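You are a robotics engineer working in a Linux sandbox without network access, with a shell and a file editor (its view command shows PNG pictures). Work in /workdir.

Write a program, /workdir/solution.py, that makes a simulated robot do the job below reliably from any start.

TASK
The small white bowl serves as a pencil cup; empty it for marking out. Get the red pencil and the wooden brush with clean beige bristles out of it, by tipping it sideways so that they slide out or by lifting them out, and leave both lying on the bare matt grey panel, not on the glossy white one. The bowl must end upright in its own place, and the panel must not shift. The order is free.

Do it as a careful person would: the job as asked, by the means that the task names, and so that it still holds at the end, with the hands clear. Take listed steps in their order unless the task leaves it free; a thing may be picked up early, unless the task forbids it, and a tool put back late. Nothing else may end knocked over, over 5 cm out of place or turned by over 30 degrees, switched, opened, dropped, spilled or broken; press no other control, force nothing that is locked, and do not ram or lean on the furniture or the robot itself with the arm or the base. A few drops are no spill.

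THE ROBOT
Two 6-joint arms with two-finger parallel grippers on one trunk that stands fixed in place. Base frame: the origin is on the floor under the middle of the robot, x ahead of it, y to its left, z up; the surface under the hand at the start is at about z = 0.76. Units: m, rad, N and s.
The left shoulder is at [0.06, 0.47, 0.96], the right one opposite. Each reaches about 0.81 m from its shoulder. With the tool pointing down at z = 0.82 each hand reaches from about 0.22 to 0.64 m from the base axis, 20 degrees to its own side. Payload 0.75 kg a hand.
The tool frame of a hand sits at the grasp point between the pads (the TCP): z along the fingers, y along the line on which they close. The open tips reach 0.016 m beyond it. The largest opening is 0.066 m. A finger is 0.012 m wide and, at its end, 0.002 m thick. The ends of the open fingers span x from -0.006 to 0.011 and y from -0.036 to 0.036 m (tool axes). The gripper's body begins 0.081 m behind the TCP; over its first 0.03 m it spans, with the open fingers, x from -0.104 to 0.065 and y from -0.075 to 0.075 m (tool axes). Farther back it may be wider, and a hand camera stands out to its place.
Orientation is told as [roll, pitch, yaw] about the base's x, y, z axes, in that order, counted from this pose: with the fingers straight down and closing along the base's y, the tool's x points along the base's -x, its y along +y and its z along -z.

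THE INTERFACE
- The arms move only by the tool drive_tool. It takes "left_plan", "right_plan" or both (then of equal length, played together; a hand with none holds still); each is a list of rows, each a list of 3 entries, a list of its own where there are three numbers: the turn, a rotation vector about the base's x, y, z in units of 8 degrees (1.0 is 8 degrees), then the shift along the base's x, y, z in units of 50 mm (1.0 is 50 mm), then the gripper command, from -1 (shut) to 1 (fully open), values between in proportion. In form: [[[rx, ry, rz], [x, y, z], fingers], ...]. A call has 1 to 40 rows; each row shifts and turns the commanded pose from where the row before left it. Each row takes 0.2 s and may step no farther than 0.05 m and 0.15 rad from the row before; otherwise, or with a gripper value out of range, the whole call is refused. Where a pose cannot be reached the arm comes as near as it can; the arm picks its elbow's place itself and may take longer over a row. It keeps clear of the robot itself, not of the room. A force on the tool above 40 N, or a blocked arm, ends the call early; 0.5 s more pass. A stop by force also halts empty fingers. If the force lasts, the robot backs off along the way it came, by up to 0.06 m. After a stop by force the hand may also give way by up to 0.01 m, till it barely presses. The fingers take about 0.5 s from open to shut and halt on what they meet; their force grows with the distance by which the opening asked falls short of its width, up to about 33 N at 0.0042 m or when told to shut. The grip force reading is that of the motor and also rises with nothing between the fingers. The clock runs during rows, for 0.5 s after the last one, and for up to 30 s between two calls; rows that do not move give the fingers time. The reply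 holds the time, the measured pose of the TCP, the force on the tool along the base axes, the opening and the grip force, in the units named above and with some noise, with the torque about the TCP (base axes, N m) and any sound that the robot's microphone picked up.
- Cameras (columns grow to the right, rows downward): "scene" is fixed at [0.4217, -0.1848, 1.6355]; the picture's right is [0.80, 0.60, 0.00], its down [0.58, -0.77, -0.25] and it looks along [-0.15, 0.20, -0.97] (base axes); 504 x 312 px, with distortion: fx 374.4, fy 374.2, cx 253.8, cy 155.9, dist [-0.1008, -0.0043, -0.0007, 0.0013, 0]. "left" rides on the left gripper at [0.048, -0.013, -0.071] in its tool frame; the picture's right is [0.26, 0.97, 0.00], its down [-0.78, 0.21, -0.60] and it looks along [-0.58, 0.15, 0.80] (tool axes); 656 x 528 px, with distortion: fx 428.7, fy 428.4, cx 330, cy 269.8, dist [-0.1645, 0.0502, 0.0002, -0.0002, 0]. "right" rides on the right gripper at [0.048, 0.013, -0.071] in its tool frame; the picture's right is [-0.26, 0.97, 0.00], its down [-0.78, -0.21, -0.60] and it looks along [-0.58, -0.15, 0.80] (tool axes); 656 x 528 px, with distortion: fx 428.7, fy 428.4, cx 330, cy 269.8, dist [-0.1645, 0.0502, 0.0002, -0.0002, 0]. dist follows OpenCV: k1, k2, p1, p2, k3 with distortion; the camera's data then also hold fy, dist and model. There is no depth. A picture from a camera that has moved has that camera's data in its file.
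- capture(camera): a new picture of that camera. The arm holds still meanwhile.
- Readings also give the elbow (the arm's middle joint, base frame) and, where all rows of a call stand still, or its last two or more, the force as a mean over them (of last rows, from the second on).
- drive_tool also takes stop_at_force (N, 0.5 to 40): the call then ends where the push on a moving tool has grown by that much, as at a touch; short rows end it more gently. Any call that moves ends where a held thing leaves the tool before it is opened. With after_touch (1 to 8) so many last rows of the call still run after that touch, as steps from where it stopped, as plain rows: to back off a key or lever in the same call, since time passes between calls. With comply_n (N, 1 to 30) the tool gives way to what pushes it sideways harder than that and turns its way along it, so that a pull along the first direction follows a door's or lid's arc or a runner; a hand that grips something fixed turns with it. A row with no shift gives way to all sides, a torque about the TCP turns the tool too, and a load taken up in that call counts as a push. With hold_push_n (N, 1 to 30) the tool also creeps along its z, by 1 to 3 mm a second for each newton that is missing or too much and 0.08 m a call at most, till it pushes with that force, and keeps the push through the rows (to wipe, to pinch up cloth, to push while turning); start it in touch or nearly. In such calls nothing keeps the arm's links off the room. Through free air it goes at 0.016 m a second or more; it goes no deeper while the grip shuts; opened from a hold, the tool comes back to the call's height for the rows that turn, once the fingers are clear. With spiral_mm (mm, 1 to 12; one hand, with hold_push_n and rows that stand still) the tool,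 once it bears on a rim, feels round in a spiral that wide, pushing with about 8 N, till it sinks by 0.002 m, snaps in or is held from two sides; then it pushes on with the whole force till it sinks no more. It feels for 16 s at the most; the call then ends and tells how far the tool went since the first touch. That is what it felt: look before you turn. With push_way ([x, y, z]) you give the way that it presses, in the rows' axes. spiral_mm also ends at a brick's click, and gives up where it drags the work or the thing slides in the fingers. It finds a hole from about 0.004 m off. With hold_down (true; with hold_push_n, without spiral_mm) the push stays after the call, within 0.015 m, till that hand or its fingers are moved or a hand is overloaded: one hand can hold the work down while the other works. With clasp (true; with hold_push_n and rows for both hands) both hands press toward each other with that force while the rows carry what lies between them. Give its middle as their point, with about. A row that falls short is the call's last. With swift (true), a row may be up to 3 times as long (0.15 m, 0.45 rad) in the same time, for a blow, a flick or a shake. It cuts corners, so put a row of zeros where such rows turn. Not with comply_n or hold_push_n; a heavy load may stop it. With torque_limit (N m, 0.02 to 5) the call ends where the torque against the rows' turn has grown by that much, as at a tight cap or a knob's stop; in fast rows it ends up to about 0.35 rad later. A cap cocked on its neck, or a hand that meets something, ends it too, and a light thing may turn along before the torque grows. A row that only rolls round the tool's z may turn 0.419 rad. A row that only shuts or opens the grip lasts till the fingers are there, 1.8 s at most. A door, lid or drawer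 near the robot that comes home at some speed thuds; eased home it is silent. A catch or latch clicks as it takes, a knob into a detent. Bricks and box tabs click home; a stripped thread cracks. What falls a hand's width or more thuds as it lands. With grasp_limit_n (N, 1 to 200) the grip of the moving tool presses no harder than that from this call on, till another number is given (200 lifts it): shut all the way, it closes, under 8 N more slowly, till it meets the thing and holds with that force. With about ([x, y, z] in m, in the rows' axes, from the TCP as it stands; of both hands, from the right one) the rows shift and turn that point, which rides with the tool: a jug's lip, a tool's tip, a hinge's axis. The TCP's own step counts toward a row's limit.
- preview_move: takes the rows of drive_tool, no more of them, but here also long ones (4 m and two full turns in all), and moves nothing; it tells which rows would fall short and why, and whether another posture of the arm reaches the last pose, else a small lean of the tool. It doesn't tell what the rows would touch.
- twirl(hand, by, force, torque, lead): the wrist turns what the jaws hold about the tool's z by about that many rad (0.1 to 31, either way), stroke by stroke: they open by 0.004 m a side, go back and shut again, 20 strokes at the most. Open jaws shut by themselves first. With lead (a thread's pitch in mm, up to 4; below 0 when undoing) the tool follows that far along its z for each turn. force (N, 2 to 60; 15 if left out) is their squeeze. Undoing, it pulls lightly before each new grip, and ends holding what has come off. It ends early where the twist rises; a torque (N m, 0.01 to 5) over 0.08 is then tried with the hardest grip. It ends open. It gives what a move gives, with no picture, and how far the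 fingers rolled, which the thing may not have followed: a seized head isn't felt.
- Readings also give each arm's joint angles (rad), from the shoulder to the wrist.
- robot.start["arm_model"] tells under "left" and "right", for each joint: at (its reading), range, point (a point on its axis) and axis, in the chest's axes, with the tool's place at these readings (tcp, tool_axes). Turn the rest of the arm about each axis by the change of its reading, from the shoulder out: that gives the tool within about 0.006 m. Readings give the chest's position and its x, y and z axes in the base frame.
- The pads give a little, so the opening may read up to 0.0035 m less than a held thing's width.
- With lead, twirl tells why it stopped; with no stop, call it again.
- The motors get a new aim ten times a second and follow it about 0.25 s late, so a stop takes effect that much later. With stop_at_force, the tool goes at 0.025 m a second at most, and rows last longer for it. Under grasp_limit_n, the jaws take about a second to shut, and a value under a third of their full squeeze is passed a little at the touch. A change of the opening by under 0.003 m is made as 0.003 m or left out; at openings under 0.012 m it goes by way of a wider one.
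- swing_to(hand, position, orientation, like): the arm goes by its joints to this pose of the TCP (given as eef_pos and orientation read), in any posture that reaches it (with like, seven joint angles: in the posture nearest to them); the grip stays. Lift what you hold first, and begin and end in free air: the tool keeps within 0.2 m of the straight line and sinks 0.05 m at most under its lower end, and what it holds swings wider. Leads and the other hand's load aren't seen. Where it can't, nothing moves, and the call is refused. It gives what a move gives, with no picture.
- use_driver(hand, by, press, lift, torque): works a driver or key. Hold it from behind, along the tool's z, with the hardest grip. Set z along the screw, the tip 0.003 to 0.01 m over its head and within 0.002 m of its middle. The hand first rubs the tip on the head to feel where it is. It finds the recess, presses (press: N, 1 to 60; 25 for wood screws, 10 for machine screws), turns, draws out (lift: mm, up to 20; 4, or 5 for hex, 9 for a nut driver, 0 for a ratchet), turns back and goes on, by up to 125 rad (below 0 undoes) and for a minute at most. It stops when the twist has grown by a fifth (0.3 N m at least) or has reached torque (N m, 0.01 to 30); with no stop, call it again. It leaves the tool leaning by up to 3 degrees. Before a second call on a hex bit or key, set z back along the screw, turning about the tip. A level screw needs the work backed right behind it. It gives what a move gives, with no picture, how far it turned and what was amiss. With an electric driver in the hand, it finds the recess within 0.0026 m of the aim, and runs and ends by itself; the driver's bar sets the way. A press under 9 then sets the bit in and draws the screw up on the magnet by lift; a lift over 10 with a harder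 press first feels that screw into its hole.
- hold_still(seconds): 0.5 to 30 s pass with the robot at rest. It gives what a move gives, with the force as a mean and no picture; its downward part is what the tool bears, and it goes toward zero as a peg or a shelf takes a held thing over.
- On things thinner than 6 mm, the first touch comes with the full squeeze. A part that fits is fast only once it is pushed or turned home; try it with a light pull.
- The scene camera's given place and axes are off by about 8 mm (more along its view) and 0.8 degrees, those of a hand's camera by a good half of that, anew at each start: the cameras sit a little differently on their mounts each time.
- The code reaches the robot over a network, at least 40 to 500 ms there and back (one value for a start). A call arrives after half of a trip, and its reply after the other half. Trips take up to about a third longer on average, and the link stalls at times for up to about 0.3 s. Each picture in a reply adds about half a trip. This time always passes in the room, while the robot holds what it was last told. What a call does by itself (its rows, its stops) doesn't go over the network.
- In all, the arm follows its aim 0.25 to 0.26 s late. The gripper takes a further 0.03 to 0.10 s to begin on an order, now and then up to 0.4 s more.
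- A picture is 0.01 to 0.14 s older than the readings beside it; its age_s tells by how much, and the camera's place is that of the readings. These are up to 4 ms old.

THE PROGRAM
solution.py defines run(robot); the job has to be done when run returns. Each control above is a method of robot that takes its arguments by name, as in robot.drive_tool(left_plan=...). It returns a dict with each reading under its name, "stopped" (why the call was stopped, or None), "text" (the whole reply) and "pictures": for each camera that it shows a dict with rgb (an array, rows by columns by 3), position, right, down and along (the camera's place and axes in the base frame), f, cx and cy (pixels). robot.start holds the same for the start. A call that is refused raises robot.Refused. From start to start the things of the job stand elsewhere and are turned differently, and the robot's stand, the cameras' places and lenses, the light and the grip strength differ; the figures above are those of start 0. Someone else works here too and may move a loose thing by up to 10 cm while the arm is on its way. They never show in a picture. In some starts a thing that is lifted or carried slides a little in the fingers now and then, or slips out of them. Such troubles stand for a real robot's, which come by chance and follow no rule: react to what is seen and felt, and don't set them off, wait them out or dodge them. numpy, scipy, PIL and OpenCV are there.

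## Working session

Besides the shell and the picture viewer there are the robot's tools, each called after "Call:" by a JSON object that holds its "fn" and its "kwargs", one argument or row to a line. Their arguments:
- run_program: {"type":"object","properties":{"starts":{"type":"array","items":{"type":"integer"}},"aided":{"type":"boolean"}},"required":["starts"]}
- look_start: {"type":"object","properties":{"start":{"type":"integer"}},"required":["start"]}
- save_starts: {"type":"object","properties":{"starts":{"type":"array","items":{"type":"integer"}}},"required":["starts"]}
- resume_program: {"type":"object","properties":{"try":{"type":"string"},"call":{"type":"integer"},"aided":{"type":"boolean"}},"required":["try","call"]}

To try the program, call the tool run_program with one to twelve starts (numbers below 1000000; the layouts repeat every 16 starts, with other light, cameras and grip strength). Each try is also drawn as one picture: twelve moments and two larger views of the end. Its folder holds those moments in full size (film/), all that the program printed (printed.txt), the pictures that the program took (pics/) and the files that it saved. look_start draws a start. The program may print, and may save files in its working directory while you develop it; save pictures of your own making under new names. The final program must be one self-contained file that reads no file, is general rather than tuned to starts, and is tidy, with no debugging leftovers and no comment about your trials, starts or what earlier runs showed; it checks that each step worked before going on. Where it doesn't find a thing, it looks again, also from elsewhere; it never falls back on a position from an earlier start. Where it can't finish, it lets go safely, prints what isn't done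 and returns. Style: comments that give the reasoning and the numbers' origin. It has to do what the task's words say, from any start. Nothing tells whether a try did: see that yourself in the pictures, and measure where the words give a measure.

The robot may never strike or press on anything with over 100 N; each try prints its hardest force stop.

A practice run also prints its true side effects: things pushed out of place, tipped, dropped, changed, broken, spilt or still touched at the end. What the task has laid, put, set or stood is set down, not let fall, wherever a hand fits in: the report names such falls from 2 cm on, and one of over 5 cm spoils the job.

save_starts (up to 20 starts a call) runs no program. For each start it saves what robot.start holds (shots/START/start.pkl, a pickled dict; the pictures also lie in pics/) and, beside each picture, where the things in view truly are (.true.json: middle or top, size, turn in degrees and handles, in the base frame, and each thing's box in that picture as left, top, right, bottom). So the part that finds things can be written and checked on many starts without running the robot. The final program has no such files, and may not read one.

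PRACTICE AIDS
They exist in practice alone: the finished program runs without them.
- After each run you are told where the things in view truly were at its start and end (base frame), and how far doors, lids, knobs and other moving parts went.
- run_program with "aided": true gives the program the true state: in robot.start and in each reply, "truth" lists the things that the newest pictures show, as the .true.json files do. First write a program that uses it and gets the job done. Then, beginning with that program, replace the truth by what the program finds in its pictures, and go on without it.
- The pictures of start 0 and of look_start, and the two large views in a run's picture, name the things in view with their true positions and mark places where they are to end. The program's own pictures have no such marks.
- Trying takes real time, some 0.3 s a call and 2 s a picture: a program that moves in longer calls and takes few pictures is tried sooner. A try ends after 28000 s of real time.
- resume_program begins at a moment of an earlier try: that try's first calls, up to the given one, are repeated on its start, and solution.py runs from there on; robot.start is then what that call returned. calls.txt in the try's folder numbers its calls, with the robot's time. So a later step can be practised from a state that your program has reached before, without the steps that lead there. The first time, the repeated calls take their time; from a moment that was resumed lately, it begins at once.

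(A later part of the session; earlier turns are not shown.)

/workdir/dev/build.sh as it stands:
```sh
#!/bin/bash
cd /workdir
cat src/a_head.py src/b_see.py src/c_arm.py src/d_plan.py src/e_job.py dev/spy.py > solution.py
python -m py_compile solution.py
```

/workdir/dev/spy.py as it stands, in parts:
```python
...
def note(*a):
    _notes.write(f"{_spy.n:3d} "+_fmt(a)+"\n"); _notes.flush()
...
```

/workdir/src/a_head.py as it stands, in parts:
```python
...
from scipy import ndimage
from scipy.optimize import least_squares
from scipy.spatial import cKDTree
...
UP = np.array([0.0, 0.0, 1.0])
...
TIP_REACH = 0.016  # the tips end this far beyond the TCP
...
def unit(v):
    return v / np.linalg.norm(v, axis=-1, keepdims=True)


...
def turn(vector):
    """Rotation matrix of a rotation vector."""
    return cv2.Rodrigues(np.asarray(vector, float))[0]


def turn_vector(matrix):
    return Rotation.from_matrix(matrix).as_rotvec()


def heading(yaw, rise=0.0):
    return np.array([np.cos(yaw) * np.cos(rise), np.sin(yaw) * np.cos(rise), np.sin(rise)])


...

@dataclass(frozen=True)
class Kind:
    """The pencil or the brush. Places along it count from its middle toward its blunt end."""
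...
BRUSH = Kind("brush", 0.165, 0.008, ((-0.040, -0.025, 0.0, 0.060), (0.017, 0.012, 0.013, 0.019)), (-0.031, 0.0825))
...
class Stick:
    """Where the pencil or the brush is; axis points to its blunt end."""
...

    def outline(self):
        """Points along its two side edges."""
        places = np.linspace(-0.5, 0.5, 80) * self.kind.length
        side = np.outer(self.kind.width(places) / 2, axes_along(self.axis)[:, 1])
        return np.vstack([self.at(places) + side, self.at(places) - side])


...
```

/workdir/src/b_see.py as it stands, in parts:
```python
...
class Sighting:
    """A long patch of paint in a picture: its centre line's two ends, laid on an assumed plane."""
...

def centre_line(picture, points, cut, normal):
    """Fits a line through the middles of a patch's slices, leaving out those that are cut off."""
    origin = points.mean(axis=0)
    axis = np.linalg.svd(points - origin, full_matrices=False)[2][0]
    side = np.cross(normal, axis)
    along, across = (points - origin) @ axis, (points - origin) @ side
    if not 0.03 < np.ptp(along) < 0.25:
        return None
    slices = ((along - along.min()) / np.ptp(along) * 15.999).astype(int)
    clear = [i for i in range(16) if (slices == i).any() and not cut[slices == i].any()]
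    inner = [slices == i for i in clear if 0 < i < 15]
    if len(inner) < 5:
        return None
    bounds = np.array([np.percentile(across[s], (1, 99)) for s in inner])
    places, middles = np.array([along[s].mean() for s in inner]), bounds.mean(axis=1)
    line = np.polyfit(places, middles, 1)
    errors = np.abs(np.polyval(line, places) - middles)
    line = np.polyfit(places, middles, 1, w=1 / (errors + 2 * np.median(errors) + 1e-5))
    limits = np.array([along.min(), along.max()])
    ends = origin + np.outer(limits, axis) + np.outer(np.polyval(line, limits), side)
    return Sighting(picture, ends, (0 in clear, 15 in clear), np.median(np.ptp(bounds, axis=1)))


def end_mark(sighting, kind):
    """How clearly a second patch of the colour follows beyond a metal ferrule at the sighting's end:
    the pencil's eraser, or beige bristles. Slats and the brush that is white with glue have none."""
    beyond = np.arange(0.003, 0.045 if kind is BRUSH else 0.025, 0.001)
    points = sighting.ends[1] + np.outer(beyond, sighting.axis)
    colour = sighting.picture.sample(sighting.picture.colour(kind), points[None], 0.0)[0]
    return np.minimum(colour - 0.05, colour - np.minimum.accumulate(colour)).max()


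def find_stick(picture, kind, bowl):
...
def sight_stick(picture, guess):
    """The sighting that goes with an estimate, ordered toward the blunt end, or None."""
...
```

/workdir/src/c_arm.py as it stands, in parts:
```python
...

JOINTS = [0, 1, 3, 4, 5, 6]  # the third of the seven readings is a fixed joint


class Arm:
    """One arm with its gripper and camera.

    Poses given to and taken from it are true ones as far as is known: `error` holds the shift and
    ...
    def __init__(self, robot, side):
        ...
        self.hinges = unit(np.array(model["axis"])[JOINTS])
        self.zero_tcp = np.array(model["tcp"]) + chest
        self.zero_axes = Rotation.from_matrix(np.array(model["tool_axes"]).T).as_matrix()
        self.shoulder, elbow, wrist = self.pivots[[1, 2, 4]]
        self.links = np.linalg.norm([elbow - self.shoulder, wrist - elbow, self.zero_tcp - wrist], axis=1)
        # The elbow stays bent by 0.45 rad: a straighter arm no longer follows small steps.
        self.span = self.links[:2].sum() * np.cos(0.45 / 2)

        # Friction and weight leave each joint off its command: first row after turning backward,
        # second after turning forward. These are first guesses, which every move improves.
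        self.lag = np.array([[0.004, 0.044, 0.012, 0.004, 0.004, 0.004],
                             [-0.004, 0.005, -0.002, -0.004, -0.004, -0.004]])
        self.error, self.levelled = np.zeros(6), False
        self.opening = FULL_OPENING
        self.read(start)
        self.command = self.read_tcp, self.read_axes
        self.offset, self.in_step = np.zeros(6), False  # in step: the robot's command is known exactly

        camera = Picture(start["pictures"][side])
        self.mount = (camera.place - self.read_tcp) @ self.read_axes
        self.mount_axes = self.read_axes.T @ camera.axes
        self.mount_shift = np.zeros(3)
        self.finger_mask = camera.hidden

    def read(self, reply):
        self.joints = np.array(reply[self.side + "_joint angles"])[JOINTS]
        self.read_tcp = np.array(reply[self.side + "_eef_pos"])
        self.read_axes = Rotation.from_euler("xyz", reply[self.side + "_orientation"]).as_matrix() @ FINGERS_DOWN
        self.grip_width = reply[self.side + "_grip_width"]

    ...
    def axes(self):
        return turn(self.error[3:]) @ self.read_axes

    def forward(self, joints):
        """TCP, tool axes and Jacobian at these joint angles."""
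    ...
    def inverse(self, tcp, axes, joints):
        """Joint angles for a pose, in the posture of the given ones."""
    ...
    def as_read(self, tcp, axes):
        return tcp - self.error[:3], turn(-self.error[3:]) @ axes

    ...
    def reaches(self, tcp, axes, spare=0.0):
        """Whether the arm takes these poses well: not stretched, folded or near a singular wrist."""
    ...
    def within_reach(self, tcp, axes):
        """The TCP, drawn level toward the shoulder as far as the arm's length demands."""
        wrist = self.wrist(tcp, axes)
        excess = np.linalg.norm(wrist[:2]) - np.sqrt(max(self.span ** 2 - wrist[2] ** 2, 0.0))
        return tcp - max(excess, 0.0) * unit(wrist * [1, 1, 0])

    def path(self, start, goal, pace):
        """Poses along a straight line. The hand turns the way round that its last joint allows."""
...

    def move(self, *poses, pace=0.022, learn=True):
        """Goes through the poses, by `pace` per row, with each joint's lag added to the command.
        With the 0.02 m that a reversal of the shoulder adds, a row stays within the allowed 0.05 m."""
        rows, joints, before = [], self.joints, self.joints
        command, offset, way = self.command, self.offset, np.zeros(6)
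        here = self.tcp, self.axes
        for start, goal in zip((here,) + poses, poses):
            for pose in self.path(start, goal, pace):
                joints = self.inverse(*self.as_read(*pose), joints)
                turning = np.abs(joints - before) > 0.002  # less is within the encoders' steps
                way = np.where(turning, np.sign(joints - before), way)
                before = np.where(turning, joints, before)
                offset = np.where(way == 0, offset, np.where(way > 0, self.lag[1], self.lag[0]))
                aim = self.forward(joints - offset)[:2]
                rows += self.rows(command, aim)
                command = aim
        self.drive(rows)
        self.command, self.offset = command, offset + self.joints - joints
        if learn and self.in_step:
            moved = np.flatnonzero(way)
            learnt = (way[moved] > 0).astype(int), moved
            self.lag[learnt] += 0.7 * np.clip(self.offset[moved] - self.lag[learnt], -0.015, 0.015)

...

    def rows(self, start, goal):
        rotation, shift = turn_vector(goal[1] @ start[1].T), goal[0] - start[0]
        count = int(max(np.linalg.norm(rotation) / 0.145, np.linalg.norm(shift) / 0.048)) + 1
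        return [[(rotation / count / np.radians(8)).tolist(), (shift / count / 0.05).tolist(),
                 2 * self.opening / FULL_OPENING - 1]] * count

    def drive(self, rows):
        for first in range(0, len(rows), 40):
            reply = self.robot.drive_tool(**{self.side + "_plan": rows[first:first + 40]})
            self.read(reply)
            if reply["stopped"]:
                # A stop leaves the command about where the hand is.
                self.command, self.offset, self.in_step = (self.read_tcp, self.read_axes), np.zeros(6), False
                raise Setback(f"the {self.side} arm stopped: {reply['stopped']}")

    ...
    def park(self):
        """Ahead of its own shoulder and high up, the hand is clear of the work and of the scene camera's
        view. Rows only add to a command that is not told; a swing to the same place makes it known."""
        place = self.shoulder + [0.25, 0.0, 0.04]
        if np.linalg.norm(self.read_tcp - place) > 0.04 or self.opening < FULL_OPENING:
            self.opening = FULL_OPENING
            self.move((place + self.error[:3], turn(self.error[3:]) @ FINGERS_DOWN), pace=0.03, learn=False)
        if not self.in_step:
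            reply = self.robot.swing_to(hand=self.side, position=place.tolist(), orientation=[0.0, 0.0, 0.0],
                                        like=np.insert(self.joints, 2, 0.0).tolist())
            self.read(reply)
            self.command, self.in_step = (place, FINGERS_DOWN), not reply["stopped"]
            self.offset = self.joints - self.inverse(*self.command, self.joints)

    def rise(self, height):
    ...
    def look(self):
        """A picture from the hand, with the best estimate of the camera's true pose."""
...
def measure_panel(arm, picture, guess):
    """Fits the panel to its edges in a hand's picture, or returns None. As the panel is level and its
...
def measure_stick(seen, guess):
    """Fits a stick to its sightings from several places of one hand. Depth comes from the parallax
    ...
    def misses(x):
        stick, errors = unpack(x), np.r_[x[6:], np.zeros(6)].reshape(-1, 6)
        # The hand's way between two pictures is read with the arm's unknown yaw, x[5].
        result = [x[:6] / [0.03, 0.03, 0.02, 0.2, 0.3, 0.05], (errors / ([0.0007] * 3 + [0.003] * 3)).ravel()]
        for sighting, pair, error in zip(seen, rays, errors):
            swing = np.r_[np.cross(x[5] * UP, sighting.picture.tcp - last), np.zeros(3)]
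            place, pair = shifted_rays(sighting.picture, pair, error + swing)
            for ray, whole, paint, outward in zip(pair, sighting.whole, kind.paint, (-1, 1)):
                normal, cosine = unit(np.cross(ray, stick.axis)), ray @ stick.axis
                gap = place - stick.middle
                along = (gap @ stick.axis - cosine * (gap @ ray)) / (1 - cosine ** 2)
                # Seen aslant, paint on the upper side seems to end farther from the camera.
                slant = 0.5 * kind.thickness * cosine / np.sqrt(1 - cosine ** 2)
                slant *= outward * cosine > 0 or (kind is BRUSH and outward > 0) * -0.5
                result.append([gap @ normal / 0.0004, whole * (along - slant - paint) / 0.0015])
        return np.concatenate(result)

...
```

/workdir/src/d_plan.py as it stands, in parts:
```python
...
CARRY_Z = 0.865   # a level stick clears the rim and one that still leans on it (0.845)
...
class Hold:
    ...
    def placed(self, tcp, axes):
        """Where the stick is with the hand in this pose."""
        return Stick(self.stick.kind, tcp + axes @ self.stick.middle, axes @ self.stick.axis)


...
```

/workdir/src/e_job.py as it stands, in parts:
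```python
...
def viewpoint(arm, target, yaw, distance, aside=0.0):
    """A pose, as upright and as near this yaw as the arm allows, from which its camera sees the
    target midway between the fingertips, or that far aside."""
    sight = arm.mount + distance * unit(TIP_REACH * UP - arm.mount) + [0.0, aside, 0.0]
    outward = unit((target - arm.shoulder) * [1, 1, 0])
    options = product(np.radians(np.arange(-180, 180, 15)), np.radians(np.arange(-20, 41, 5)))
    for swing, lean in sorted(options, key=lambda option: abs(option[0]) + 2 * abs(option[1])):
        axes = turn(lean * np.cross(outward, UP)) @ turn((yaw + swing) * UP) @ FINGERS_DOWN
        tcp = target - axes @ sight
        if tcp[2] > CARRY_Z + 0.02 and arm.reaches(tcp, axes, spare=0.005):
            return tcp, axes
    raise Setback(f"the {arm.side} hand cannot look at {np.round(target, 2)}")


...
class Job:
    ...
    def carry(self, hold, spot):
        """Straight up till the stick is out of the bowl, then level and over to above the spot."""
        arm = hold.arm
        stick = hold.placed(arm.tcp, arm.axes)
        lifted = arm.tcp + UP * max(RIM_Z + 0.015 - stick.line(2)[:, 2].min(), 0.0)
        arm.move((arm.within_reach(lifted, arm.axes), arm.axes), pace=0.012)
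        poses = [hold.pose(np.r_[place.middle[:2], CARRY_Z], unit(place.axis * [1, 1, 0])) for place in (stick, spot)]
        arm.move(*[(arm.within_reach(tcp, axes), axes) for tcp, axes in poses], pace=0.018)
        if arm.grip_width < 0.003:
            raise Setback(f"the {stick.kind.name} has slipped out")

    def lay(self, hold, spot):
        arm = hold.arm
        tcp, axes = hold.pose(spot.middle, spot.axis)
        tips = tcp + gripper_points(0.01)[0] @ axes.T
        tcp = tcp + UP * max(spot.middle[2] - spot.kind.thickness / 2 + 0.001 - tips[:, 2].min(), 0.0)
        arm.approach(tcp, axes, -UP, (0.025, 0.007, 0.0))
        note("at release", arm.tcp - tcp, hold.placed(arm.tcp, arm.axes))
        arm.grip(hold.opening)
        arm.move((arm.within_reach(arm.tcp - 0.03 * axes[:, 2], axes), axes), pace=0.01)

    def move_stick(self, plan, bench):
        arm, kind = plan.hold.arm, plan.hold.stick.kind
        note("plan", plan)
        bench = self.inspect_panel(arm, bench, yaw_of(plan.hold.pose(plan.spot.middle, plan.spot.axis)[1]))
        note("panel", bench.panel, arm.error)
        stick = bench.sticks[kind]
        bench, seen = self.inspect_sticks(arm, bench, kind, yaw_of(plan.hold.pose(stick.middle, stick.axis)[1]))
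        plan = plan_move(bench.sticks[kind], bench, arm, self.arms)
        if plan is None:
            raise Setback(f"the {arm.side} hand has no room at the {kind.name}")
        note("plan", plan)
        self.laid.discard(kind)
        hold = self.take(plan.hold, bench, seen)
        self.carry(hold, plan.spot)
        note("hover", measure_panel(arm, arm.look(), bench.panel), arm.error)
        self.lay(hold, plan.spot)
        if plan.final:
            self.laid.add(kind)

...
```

View /workdir/view/a.png

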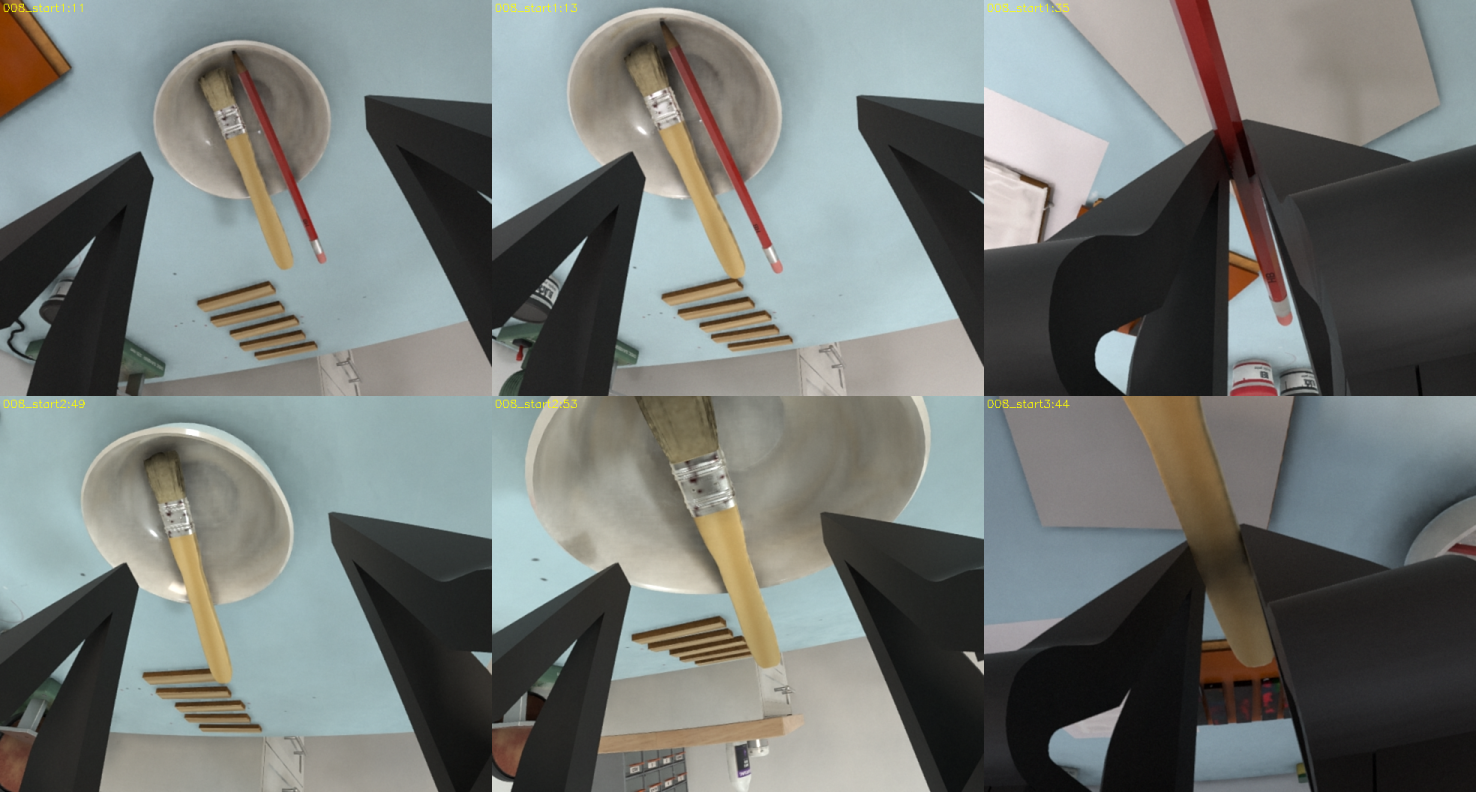

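```bash
cd /workdir && python - <<'EOF'
p='src/a_head.py'; s=open(p).read()
s=s.replace("from scipy.optimize import least_squares","from scipy.optimize import least_squares, lsq_linear")
i=s.index('    def outline(self)'); j=s.index('@dataclass(frozen=True)\nclass Panel')
s=s[:i].rstrip()+'\n\n\n'+s[j:]
open(p,'w').write(s)

p='src/b_see.py'; s=open(p).read()
i=s.index('def centre_line'); j=s.index('def end_mark')
s=s[:i]+'''def centre_line(picture, points, cut, normal):
    """Fits a line through the middles of a patch's slices. It leaves out those that are cut off,
    and those that bulge because something of the same colour lies behind."""
    origin, count = np.median(points, axis=0), 20
    core = points[np.linalg.norm(points - origin, axis=1) < 0.05]
    if len(core) < 20:
        return None
    axis = np.linalg.svd(core - core.mean(axis=0), full_matrices=False)[2][0]
    side = np.cross(normal, axis)
    along, across = (points - origin) @ axis, (points - origin) @ side
    slices = ((along - along.min()) / (np.ptp(along) + 1e-9) * count).astype(int) == np.arange(count)[:, None]
    slices = slices[slices.any(axis=1)]
    if not 0.03 < np.ptp(along) < 0.25 or len(slices) < 8:
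        return None
    bounds = np.array([np.percentile(across[s], (1, 99)) for s in slices])
    places, middles, widths = np.array([along[s].mean() for s in slices]), bounds.mean(axis=1), np.ptp(bounds, axis=1)
    pixel = np.linalg.norm(origin - picture.place) / picture.lens[0, 0]
    sound = ~(slices & cut).any(axis=1) & (widths < 1.3 * np.median(widths) + 2 * pixel)
    used = np.flatnonzero(sound[1:-1]) + 1
    if len(used) < 5:
        return None
    line = np.array([0.0, np.median(middles[used])])
    for _ in range(4):
        errors = np.abs(np.polyval(line, places) - middles)
        line = np.polyfit(places[used], middles[used], 1, w=1 / (errors[used] + np.median(errors[used]) + 1e-5))
    sound &= errors < 0.002 + 1.5 * pixel
    limits = np.array([along.min(), along.max()])
    ends = origin + np.outer(limits, axis) + np.outer(np.polyval(line, limits), side)
    return Sighting(picture, ends, (sound[:2].all(), sound[-2:].all()), np.median(widths[used]))


'''+s[j:]
open(p,'w').write(s)

p='src/c_arm.py'; s=open(p).read()
s=s.replace('''JOINTS = [0, 1, 3, 4, 5, 6]  # the third of the seven readings is a fixed joint
''','''JOINTS = [0, 1, 3, 4, 5, 6]  # the third of the seven readings is a fixed joint
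# A joint rests off its command by its sag under the arm's weight, and trails it by its friction
# in the way that it last turned. At the shoulder a reversal makes 0.045 rad, or 2 cm at the hand.
SAG = np.array([0.0, 0.0275, 0.006, 0.001, 0.001, -0.001])
FRICTION = np.array([0.0025, 0.0225, 0.007, 0.003, 0.003, 0.005])
''')
i=s.index('        # Friction and weight leave'); j=s.index('        self.error, self.levelled')
s=s[:i]+s[j:]
s=s.replace("        self.offset, self.in_step = np.zeros(6), False  # in step: the robot's command is known exactly\n",
"        self.in_step = False  # is the robot's own command known exactly?\n        self.sag, self.way = SAG, np.ones(6)\n")
i=s.index('    def move(self'); j=s.index('    def rows(self')
s=s[:i]+'''    def move(self, *poses, pace=0.022, fine=False):
        """Goes through the poses, by `pace` per row, with each joint's sag and friction added to the
        command. A fine move is a short one, for which the sag just measured still holds."""
        rows, joints, before = [], self.joints, self.joints
        sag, way, command = self.sag if fine else SAG, self.way, self.command
        for start, goal in zip(((self.tcp, self.axes),) + poses, poses):
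            for pose in self.path(start, goal, pace):
                stations = [joints, self.inverse(*self.as_read(*pose), joints)]
                joints = stations[1]
                turning = np.abs(joints - before) > 0.003  # less is within the encoders' steps
                shoulder, way = way[1], np.where(turning, np.sign(joints - before), way)
                before = np.where(turning, joints, before)
                # The shoulder takes up its slack in a row of its own, or the other joints would run ahead.
                for station in stations[int(way[1] == shoulder):]:
                    aim = self.forward(station - sag + way * FRICTION)[:2]
                    rows += self.rows(command, aim)
                    command = aim
        self.drive(rows + 2 * fine * self.rows(command, command))
        self.command, self.way, self.sag = command, way, sag + self.joints - joints

    def approach(self, tcp, axes, direction, stops):
        """Comes down to a pose along a direction, halting at these distances before it. Each leg makes
        up for what the last one left over. The shoulder does not reverse, as that would spoil it;
        the hand rather leans a trifle: a degree counts as a millimetre."""
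        weights = np.array([1.0, 1.0, 1.0, 0.06, 0.06, 0.06])
        for distance in stops:
            goal, goal_axes = self.as_read(tcp - distance * direction, axes)
            joints = self.joints
            for _ in range(3):
                at, turned, jacobian = self.forward(joints)
                miss = np.r_[goal - at, turn_vector(goal_axes @ turned.T)] + jacobian @ (joints - self.joints)
                joints = self.joints + lsq_linear(np.vstack([jacobian * weights[:, None], 0.005 * np.eye(6)]),
                                                  np.r_[miss * weights, np.zeros(6)], ([-1, 0, -1, -1, -1, -1], 1)).x
            at, turned, _ = self.forward(joints)
            self.move((at + self.error[:3], turn(self.error[3:]) @ turned), pace=0.008, fine=True)

'''+s[j:]
s=s.replace("self.command, self.offset, self.in_step = (self.read_tcp, self.read_axes), np.zeros(6), False","self.command, self.in_step = (self.read_tcp, self.read_axes), False\n                self.sag = self.way * FRICTION")
s=s.replace(", pace=0.03, learn=False)",", pace=0.03)")
s=s.replace("            self.offset = self.joints - self.inverse(*self.command, self.joints)\n","")
s=s.replace("result.append([gap @ normal / 0.0004, whole * (along - slant - paint) / 0.0015])","result.append([gap @ normal / 0.0004, whole * 1.5 * np.arcsinh((along - slant - paint) / 0.002)])")
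open(p,'w').write(s)

p='src/e_job.py'; s=open(p).read()
s=s.replace('''    sight = arm.mount + distance * unit(TIP_REACH * UP - arm.mount) + [0.0, aside, 0.0]
''','''    sight = unit(TIP_REACH * UP - arm.mount)
''')
s=s.replace('''        tcp = target - axes @ sight
        if tcp[2] > CARRY_Z + 0.02 and arm.reaches(tcp, axes, spare=0.005):''','''        tcp = target - axes @ (arm.mount + distance * sight + [0.0, aside, 0.0])
        back = -axes @ sight
        tcp = tcp + back * max(CARRY_Z + 0.015 - tcp[2], 0.0) / back[2]  # the tips stay over all things
        if arm.reaches(tcp, axes, spare=0.005):''')
s=s.replace("arm.move((arm.within_reach(lifted, arm.axes), arm.axes), pace=0.012)","arm.move((arm.within_reach(lifted, arm.axes), arm.axes), pace=0.012, fine=True)")
s=s.replace("spot.kind.thickness / 2 + 0.001 -","spot.kind.thickness / 2 + 0.004 -")
s=s.replace("arm.approach(tcp, axes, -UP, (0.025, 0.007, 0.0))","arm.move((tcp + 0.03 * UP, axes), pace=0.015)\n        arm.approach(tcp, axes, -UP, (0.015, 0.005, 0.0))")
s=s.replace("arm.move((arm.within_reach(arm.tcp - 0.03 * axes[:, 2], axes), axes), pace=0.01)","note('opened', arm.tcp - tcp)\n        arm.move((arm.within_reach(arm.tcp - 0.03 * axes[:, 2], axes), axes), pace=0.01, fine=True)")
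s=s.replace('''        note("hover", measure_panel(arm, arm.look(), bench.panel), arm.error)''','''        picture = arm.look(); kept = arm.error.copy()
        note("hover", hold.placed(arm.tcp, arm.axes), plan.final and measure_panel(arm, picture, bench.panel), arm.error); arm.error = kept''')
open(p,'w').write(s)
EOF
dev/build.sh; cat dev/t_scene.py; cat > dev/t_sight.py <<'EOF'
import sys,pickle
exec(''.join(open(f'src/{n}.py').read() for n in ('a_head','b_see','c_arm')))
class Fake:
    def capture(s,camera): return {'pictures':{camera:s.pic}}
for run,ns,mid in (('008_start1',(11,13,15,47,49,51),(0.46,0.049,0.809)),('008_start2',(11,13,15,47,49,51,53),(0.51,0.055,0.809))):
    start,log=pickle.load(open(f'runs/{run}/log.pkl','rb')); rob=Fake(); rob.start=start; a=Arm(rob,'right'); a.error[3:]=np.radians((2.1,-0.3,0) if run[-1]=='1' else (0.3,3.4,0))
    g=Stick(BRUSH,np.array(mid),heading(1.52,0.35)); seen=[]
    for n in ns:
        rob.pic=log[n-1][2]['pictures']['right']; s=sight_stick(a.look(),g); 
        if n==47: seen=[]
        seen.append(s); m,c=measure_stick(seen,g)
        print(run,n,round(s.length*1e3),s.whole,np.round(m.middle*1e3,1),np.round(np.degrees(np.arcsin(m.axis[2])),1),round(c,1))
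EOF
python dev/t_sight.py
```

```text
import sys,json,pickle,time,glob; sys.path.insert(0,'dev')
exec(open('src/a_head.py').read()+open('src/b_see.py').read())
from an4 import truth
np.set_printoptions(precision=0,suppress=True,linewidth=200)
for s in range(56):
    d=pickle.load(open(f'shots/{s}/start.pkl','rb')); T=truth(s); t0=time.time()
    p=Picture(d['pictures']['scene']); b=find_bowl(p); pa=find_panel(p)
    o=f'{s:2d} bowl '+(str((b[:2]-T['small bowl']['centre'][:2])*1e3) if b is not None else 'None')
    o+=' panel '+(f"{(pa.middle-T['top']['top'])[:2]*1e3} {np.degrees(wrap(pa.yaw-np.radians(T['top']['yaw']),np.pi)):.0f}" if pa else 'None')
    for k,n in ((PENCIL,'pencil'),(BRUSH,'paint brush')):
        st=find_stick(p,k,b if b is not None else np.array(T['small bowl']['centre']))
        o+=f' {k.name} '+(f"{(st.middle-T[n]['centre'])[:2]*1e3} {st.axis*100}" if st else 'None')
    print(o,f'{time.time()-t0:.1f}s')
008_start1 11 116 (np.True_, np.True_) [458.6  46.5 808.7] 19.2 0.2
008_start1 13 129 (np.True_, np.False_) [458.9  46.6 809.7] 18.6 0.5
008_start1 15 115 (np.True_, np.True_) [459.8  45.4 807.1] 19.4 1.3
008_start1 47 116 (np.True_, np.True_) [458.8  46.9 808.8] 19.3 0.2
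008_start1 49 126 (np.True_, np.False_) [459.   47.1 809. ] 19.1 0.3
008_start1 51 116 (np.True_, np.True_) [459.4  45.9 807. ] 19.7 1.5
008_start2 11 117 (np.True_, np.True_) [510.9  55.6 809.6] 20.9 0.1
008_start2 13 128 (np.True_, np.False_) [510.6  56.5 808.6] 21.0 0.6
008_start2 15 119 (np.True_, np.True_) [507.9  55.  813.3] 19.7 2.6
008_start2 47 117 (np.True_, np.True_) [510.7  55.6 809.7] 21.0 0.1
008_start2 49 120 (np.True_, np.False_) [510.9  59.8 805.6] 21.0 2.0
008_start2 51 120 (np.False_, np.True_) [506.4  59.7 811.2] 20.7 2.8
008_start2 53 116 (np.True_, np.True_) [507.1  57.5 809.4] 20.9 5.1
```

Call:
{"fn": "run_program", "kwargs": {
  "starts": [0,1,2,4,5,6],
  "aided": true
}}

```text
start 0: the program ran to its end; ended at 162 s after 80 calls; force stops 0; side effects: none; picture: runs/009_start0/film.png
truly, at the start (base frame, m): pencil middle [0.435, 0.149, 0.81], turned -90.0 degrees; bare panel top [0.348, -0.121, 0.768], turned -72.0 degrees; paint brush middle [0.46, 0.149, 0.809], turned -93.0 degrees; bare panel middle [0.348, -0.121, 0.764], turned -70.0 degrees; small bowl middle [0.45, 0.11, 0.786], turned -90.0 degrees; painted board middle [0.655, -0.064, 0.764], turned -91.0 degrees; unpainted slat middle [0.58, 0.35, 0.764], turned -89.0 degrees; pink-and-green slat middle [0.682, -0.038, 0.772], turned -90.0 degrees; red-streaked slat middle [0.682, -0.072, 0.772], turned -92.0 degrees; blue-dabbed slat middle [0.681, -0.105, 0.772], turned -91.0 degrees; red-blotched slat middle [0.682, -0.009, 0.772], turned -88.0 degrees; red-tipped slat middle [0.677, -0.132, 0.772], turned -92.0 degrees
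truly, at the end (base frame, m): pencil middle [0.355, -0.144, 0.772], turned 174.0 degrees; bare panel top [0.348, -0.121, 0.768], turned -72.0 degrees; paint brush middle [0.331, -0.1, 0.772], turned -6.0 degrees; veined round pebble middle [0.491, -0.54, 0.767], turned 66.0 degrees; small long pebble middle [0.5, -0.528, 0.766], turned -166.0 degrees; round pebble middle [0.5, -0.556, 0.769], turned -29.0 degrees; chipped pebble middle [0.506, -0.54, 0.768], turned 111.0 degrees; small veined angular pebble middle [0.515, -0.53, 0.767], turned 22.0 degrees; speckled round pebble middle [0.5, -0.573, 0.767], turned -142.0 degrees; small veined round pebble middle [0.499, -0.587, 0.767], turned -80.0 degrees; large angular pebble middle [0.529, -0.541, 0.771], turned -136.0 degrees; veined angular pebble middle [0.519, -0.564, 0.767], turned 40.0 degrees; speckled long pebble middle [0.512, -0.579, 0.766], turned 34.0 degrees; speckled round pebble middle [0.5, -0.605, 0.767], turned 147.0 degrees; speckled round pebble middle [0.515, -0.594, 0.77], turned -163.0 degrees; round pebble middle [0.495, -0.624, 0.77], turned 125.0 degrees
Setback: the pencil has slipped out
The pencil and the brush lie on the grey panel.

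start 1: the program ran to its end; ended at 88 s after 59 calls; force stops 0; side effects: none; picture: runs/009_start1/film.png
truly, at the start (base frame, m): pencil middle [0.435, 0.049, 0.81], turned -90.0 degrees; bare panel top [0.393, -0.197, 0.768], turned 155.0 degrees; paint brush middle [0.46, 0.049, 0.809], turned -93.0 degrees; bare panel middle [0.393, -0.197, 0.764], turned 157.0 degrees; small bowl middle [0.45, 0.01, 0.786], turned -90.0 degrees; unpainted slat middle [0.58, 0.25, 0.764], turned -89.0 degrees; unpainted slat middle [0.586, 0.298, 0.764], turned -90.0 degrees; painted board middle [0.655, -0.164, 0.764], turned -91.0 degrees; unpainted slat middle [0.58, 0.346, 0.764], turned -87.0 degrees; red-streaked slat middle [0.682, -0.172, 0.772], turned -92.0 degrees; pink-and-green slat middle [0.682, -0.139, 0.772], turned -90.0 degrees; blue-dabbed slat middle [0.681, -0.205, 0.772], turned -91.0 degrees; red-tipped slat middle [0.677, -0.232, 0.772], turned -92.0 degrees; red-blotched slat middle [0.682, -0.109, 0.772], turned -88.0 degrees; unpainted slat middle [0.586, 0.394, 0.764], turned -90.0 degrees; paper sheet middle [0.65, -0.35, 0.76], its own corners [[0.501, -0.245, 0.76], [0.501, -0.455, 0.761], [0.798, -0.455, 0.761], [0.798, -0.245, 0.76]], 100% lying open
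truly, at the end (base frame, m): pencil middle [0.371, -0.185, 0.772], turned -138.0 degrees; bare panel top [0.393, -0.197, 0.768], turned 155.0 degrees; paint brush middle [0.415, -0.201, 0.772], turned -133.0 degrees; glue brush middle [0.54, -0.513, 0.764], turned 38.0 degrees; veined round pebble middle [0.491, -0.64, 0.767], turned 66.0 degrees; chipped pebble middle [0.506, -0.64, 0.768], turned 111.0 degrees; small veined angular pebble middle [0.515, -0.63, 0.767], turned 22.0 degrees; round pebble middle [0.5, -0.656, 0.769], turned -29.0 degrees; unpainted slat middle [0.58, 0.442, 0.764], turned -91.0 degrees; large angular pebble middle [0.529, -0.641, 0.771], turned -136.0 degrees; unpainted slat middle [0.586, 0.394, 0.764], turned -90.0 degrees; bare panel middle [0.393, -0.197, 0.764], turned 157.0 degrees; veined angular pebble middle [0.518, -0.664, 0.767], turned 40.0 degrees; long pebble middle [0.552, -0.63, 0.767], turned 14.0 degrees; unpainted slat middle [0.58, 0.346, 0.764], turned -87.0 degrees; angular pebble middle [0.546, -0.65, 0.768], turned 112.0 degrees
The pencil and the brush lie on the grey panel.

start 2: the program ran to its end; ended at 101 s after 59 calls; force stops 0; side effects: none; picture: runs/009_start2/film.png
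truly, at the start (base frame, m): pencil middle [0.485, 0.049, 0.81], turned -90.0 degrees; bare panel top [0.465, -0.208, 0.768], turned -109.0 degrees; paint brush middle [0.51, 0.049, 0.809], turned -93.0 degrees; bare panel middle [0.465, -0.208, 0.764], turned -107.0 degrees; small bowl middle [0.5, 0.01, 0.786], turned -90.0 degrees; unpainted slat middle [0.63, 0.25, 0.764], turned -89.0 degrees; unpainted slat middle [0.636, 0.298, 0.764], turned -90.0 degrees; unpainted slat middle [0.63, 0.346, 0.764], turned -87.0 degrees; painted board middle [0.705, -0.164, 0.764], turned -91.0 degrees; unpainted slat middle [0.636, 0.394, 0.764], turned -90.0 degrees; red-tipped slat middle [0.727, -0.232, 0.772], turned -92.0 degrees; blue-dabbed slat middle [0.731, -0.205, 0.772], turned -91.0 degrees; red-streaked slat middle [0.732, -0.172, 0.772], turned -92.0 degrees; pink-and-green slat middle [0.732, -0.139, 0.772], turned -90.0 degrees; paper sheet middle [0.7, -0.35, 0.76], its own corners [[0.551, -0.245, 0.76], [0.551, -0.455, 0.761], [0.848, -0.455, 0.761], [0.848, -0.245, 0.76]], 100% lying open; red-blotched slat middle [0.732, -0.109, 0.772], turned -88.0 degrees
truly, at the end (base frame, m): pencil middle [0.452, -0.249, 0.772], turned 177.0 degrees; bare panel top [0.465, -0.208, 0.768], turned -109.0 degrees; paint brush middle [0.475, -0.189, 0.772], turned 179.0 degrees; veined round pebble middle [0.541, -0.64, 0.767], turned 66.0 degrees; glue brush middle [0.59, -0.513, 0.764], turned 38.0 degrees; chipped pebble middle [0.556, -0.64, 0.768], turned 111.0 degrees; bare panel middle [0.465, -0.208, 0.764], turned -107.0 degrees; small veined angular pebble middle [0.565, -0.63, 0.767], turned 22.0 degrees; round pebble middle [0.55, -0.656, 0.769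], turned -29.0 degrees; unpainted slat middle [0.63, 0.442, 0.764], turned -91.0 degrees; speckled round pebble middle [0.549, -0.673, 0.767], turned -142.0 degrees; large angular pebble middle [0.579, -0.641, 0.771], turned -136.0 degrees; veined angular pebble middle [0.568, -0.664, 0.767], turned 40.0 degrees; small veined round pebble middle [0.549, -0.687, 0.767], turned -80.0 degrees; unpainted slat middle [0.636, 0.394, 0.764], turned -90.0 degrees; speckled long pebble middle [0.562, -0.68, 0.766], turned 34.0 degrees
The pencil and the brush lie on the grey panel.

start 4: the program ran to its end; ended at 67 s after 33 calls; force stops 0; side effects: none; picture: runs/009_start4/film.png
truly, at the start (base frame, m): pencil middle [0.485, 0.199, 0.81], turned -90.0 degrees; bare panel top [0.437, -0.152, 0.768], turned -147.0 degrees; paint brush middle [0.51, 0.199, 0.809], turned -93.0 degrees; bare panel middle [0.437, -0.152, 0.764], turned -145.0 degrees; small bowl middle [0.5, 0.16, 0.786], turned -90.0 degrees; unpainted slat middle [0.63, 0.4, 0.764], turned -89.0 degrees; painted board middle [0.705, -0.014, 0.764], turned -91.0 degrees; red-tipped slat middle [0.727, -0.082, 0.772], turned -92.0 degrees; paper sheet middle [0.7, -0.2, 0.76], its own corners [[0.551, -0.095, 0.76], [0.551, -0.305, 0.761], [0.848, -0.305, 0.761], [0.848, -0.095, 0.76]], 100% lying open; unpainted slat middle [0.636, 0.448, 0.764], turned -90.0 degrees; glued panel middle [0.707, -0.193, 0.764], turned -88.0 degrees; blue-dabbed slat middle [0.731, -0.055, 0.772], turned -91.0 degrees; red-streaked slat middle [0.732, -0.022, 0.772], turned -92.0 degrees; glue brush middle [0.59, -0.363, 0.764], turned 38.0 degrees; pink-and-green slat middle [0.732, 0.011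, 0.772], turned -90.0 degrees; red-blotched slat middle [0.733, 0.041, 0.772], turned -88.0 degrees
truly, at the end (base frame, m): pencil middle [0.413, -0.163, 0.772], turned -75.0 degrees; bare panel top [0.437, -0.152, 0.768], turned -147.0 degrees; paint brush middle [0.51, 0.198, 0.809], turned -94.0 degrees; round pebble middle [0.55, -0.506, 0.769], turned -29.0 degrees; small long pebble middle [0.55, -0.478, 0.766], turned -166.0 degrees; speckled round pebble middle [0.549, -0.523, 0.767], turned -142.0 degrees; chipped pebble middle [0.556, -0.49, 0.768], turned 111.0 degrees; small veined round pebble middle [0.549, -0.537, 0.767], turned -80.0 degrees; speckled round pebble middle [0.55, -0.555, 0.767], turned 147.0 degrees; round pebble middle [0.545, -0.574, 0.77], turned 125.0 degrees; small veined angular pebble middle [0.565, -0.48, 0.767], turned 22.0 degrees; speckled long pebble middle [0.562, -0.53, 0.766], turned 34.0 degrees; veined angular pebble middle [0.568, -0.514, 0.767], turned 40.0 degrees; speckled round pebble middle [0.565, -0.544, 0.77], turned -163.0 degrees; speckled round pebble middle [0.547, -0.596, 0.768], turned -159.0 degrees; large angular pebble middle [0.579, -0.491, 0.771], turned -136.0 degrees
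Setback: no way was found to take what is left
Not done: brush

start 5: the program ran to its end; ended at 111 s after 55 calls; force stops 0; side effects: none; picture: runs/009_start5/film.png
truly, at the start (base frame, m): pencil middle [0.485, 0.199, 0.81], turned -90.0 degrees; bare panel top [0.419, -0.128, 0.768], turned -111.0 degrees; paint brush middle [0.51, 0.199, 0.809], turned -93.0 degrees; bare panel middle [0.419, -0.128, 0.764], turned -109.0 degrees; small bowl middle [0.5, 0.16, 0.786], turned -90.0 degrees; glue brush middle [0.59, -0.363, 0.764], turned 38.0 degrees; paper sheet middle [0.7, -0.2, 0.76], its own corners [[0.552, -0.095, 0.76], [0.552, -0.305, 0.761], [0.848, -0.305, 0.761], [0.849, -0.095, 0.76]], 100% lying open; glued panel middle [0.707, -0.193, 0.764], turned -88.0 degrees; red-tipped slat middle [0.727, -0.082, 0.772], turned -92.0 degrees; painted board middle [0.705, -0.014, 0.764], turned -91.0 degrees; unpainted slat middle [0.63, 0.4, 0.764], turned -89.0 degrees; blue-dabbed slat middle [0.731, -0.055, 0.772], turned -91.0 degrees; red-streaked slat middle [0.732, -0.022, 0.772], turned -92.0 degrees; pink-and-green slat middle [0.732, 0.012, 0.772], turned -90.0 degrees; unpainted slat middle [0.636, 0.448, 0.764], turned -90.0 degrees; red-blotched slat middle [0.732, 0.041, 0.772], turned -88.0 degrees
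truly, at the end (base frame, m): pencil middle [0.431, -0.101, 0.772], turned -39.0 degrees; bare panel top [0.419, -0.128, 0.768], turned -111.0 degrees; paint brush middle [0.51, 0.199, 0.809], turned -93.0 degrees; small bowl middle [0.5, 0.16, 0.786], turned -90.0 degrees; unpainted slat middle [0.63, 0.4, 0.764], turned -89.0 degrees; unpainted slat middle [0.636, 0.448, 0.764], turned -90.0 degrees; lid middle [0.83, 0.21, 0.806], turned -90.0 degrees; red-blotched slat middle [0.732, 0.041, 0.772], turned -88.0 degrees; lid middle [0.83, 0.3, 0.806], turned -90.0 degrees; red paint pot middle [0.83, 0.21, 0.784], turned -90.0 degrees; veined round pebble middle [0.541, -0.49, 0.767], turned 66.0 degrees; black paint pot middle [0.83, 0.3, 0.784], turned -90.0 degrees; small long pebble middle [0.55, -0.478, 0.766], turned -166.0 degrees; round pebble middle [0.55, -0.506, 0.769], turned -29.0 degrees; pink-and-green slat middle [0.732, 0.012, 0.772], turned -90.0 degrees; speckled round pebble middle [0.55, -0.523, 0.767], turned -142.0 degrees
Setback: the hand does not see the brush where it was
Setback: the hand does not see the brush where it was
Setback: the hand does not see the brush where it was
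Not done: brush

start 6: the program ran to its end; ended at 115 s after 59 calls; force stops 0; side effects: none; picture: runs/009_start6/film.png
truly, at the start (base frame, m): pencil middle [0.435, 0.099, 0.81], turned -90.0 degrees; bare panel top [0.362, -0.15, 0.768], turned -98.0 degrees; paint brush middle [0.46, 0.099, 0.809], turned -93.0 degrees; bare panel middle [0.362, -0.15, 0.764], turned -96.0 degrees; small bowl middle [0.45, 0.06, 0.786], turned -90.0 degrees; painted board middle [0.655, -0.114, 0.764], turned -91.0 degrees; red-tipped slat middle [0.677, -0.182, 0.772], turned -92.0 degrees; blue-dabbed slat middle [0.681, -0.155, 0.772], turned -91.0 degrees; paper sheet middle [0.65, -0.3, 0.76], its own corners [[0.501, -0.195, 0.76], [0.501, -0.405, 0.761], [0.798, -0.405, 0.761], [0.798, -0.195, 0.76]], 100% lying open; glued panel middle [0.657, -0.293, 0.764], turned -88.0 degrees; red-streaked slat middle [0.682, -0.122, 0.772], turned -92.0 degrees; pink-and-green slat middle [0.682, -0.089, 0.772], turned -90.0 degrees; red-blotched slat middle [0.682, -0.059, 0.772], turned -88.0 degrees; glue brush middle [0.54, -0.463, 0.764], turned 38.0 degrees; unpainted slat middle [0.58, 0.3, 0.764], turned -89.0 degrees; unpainted slat middle [0.586, 0.348, 0.764], turned -90.0 degrees
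truly, at the end (base frame, m): pencil middle [0.364, -0.119, 0.79], turned -164.0 degrees; bare panel top [0.362, -0.15, 0.768], turned -98.0 degrees; paint brush middle [0.376, -0.115, 0.777], turned -163.0 degrees; veined round pebble middle [0.491, -0.59, 0.767], turned 66.0 degrees; chipped pebble middle [0.506, -0.59, 0.768], turned 111.0 degrees; round pebble middle [0.5, -0.606, 0.769], turned -29.0 degrees; small veined angular pebble middle [0.515, -0.58, 0.767], turned 22.0 degrees; speckled round pebble middle [0.499, -0.623, 0.767], turned -142.0 degrees; glue brush middle [0.54, -0.463, 0.764], turned 38.0 degrees; large angular pebble middle [0.529, -0.591, 0.771], turned -136.0 degrees; small veined round pebble middle [0.499, -0.637, 0.767], turned -80.0 degrees; veined angular pebble middle [0.518, -0.614, 0.767], turned 40.0 degrees; speckled long pebble middle [0.512, -0.629, 0.766], turned 34.0 degrees; speckled round pebble middle [0.5, -0.655, 0.767], turned 147.0 degrees; speckled round pebble middle [0.515, -0.644, 0.77], turned -163.0 degrees; long pebble middle [0.552, -0.58, 0.767], turned 14.0 degrees
Setback: no way was found to take what is left
Not done: brush
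```

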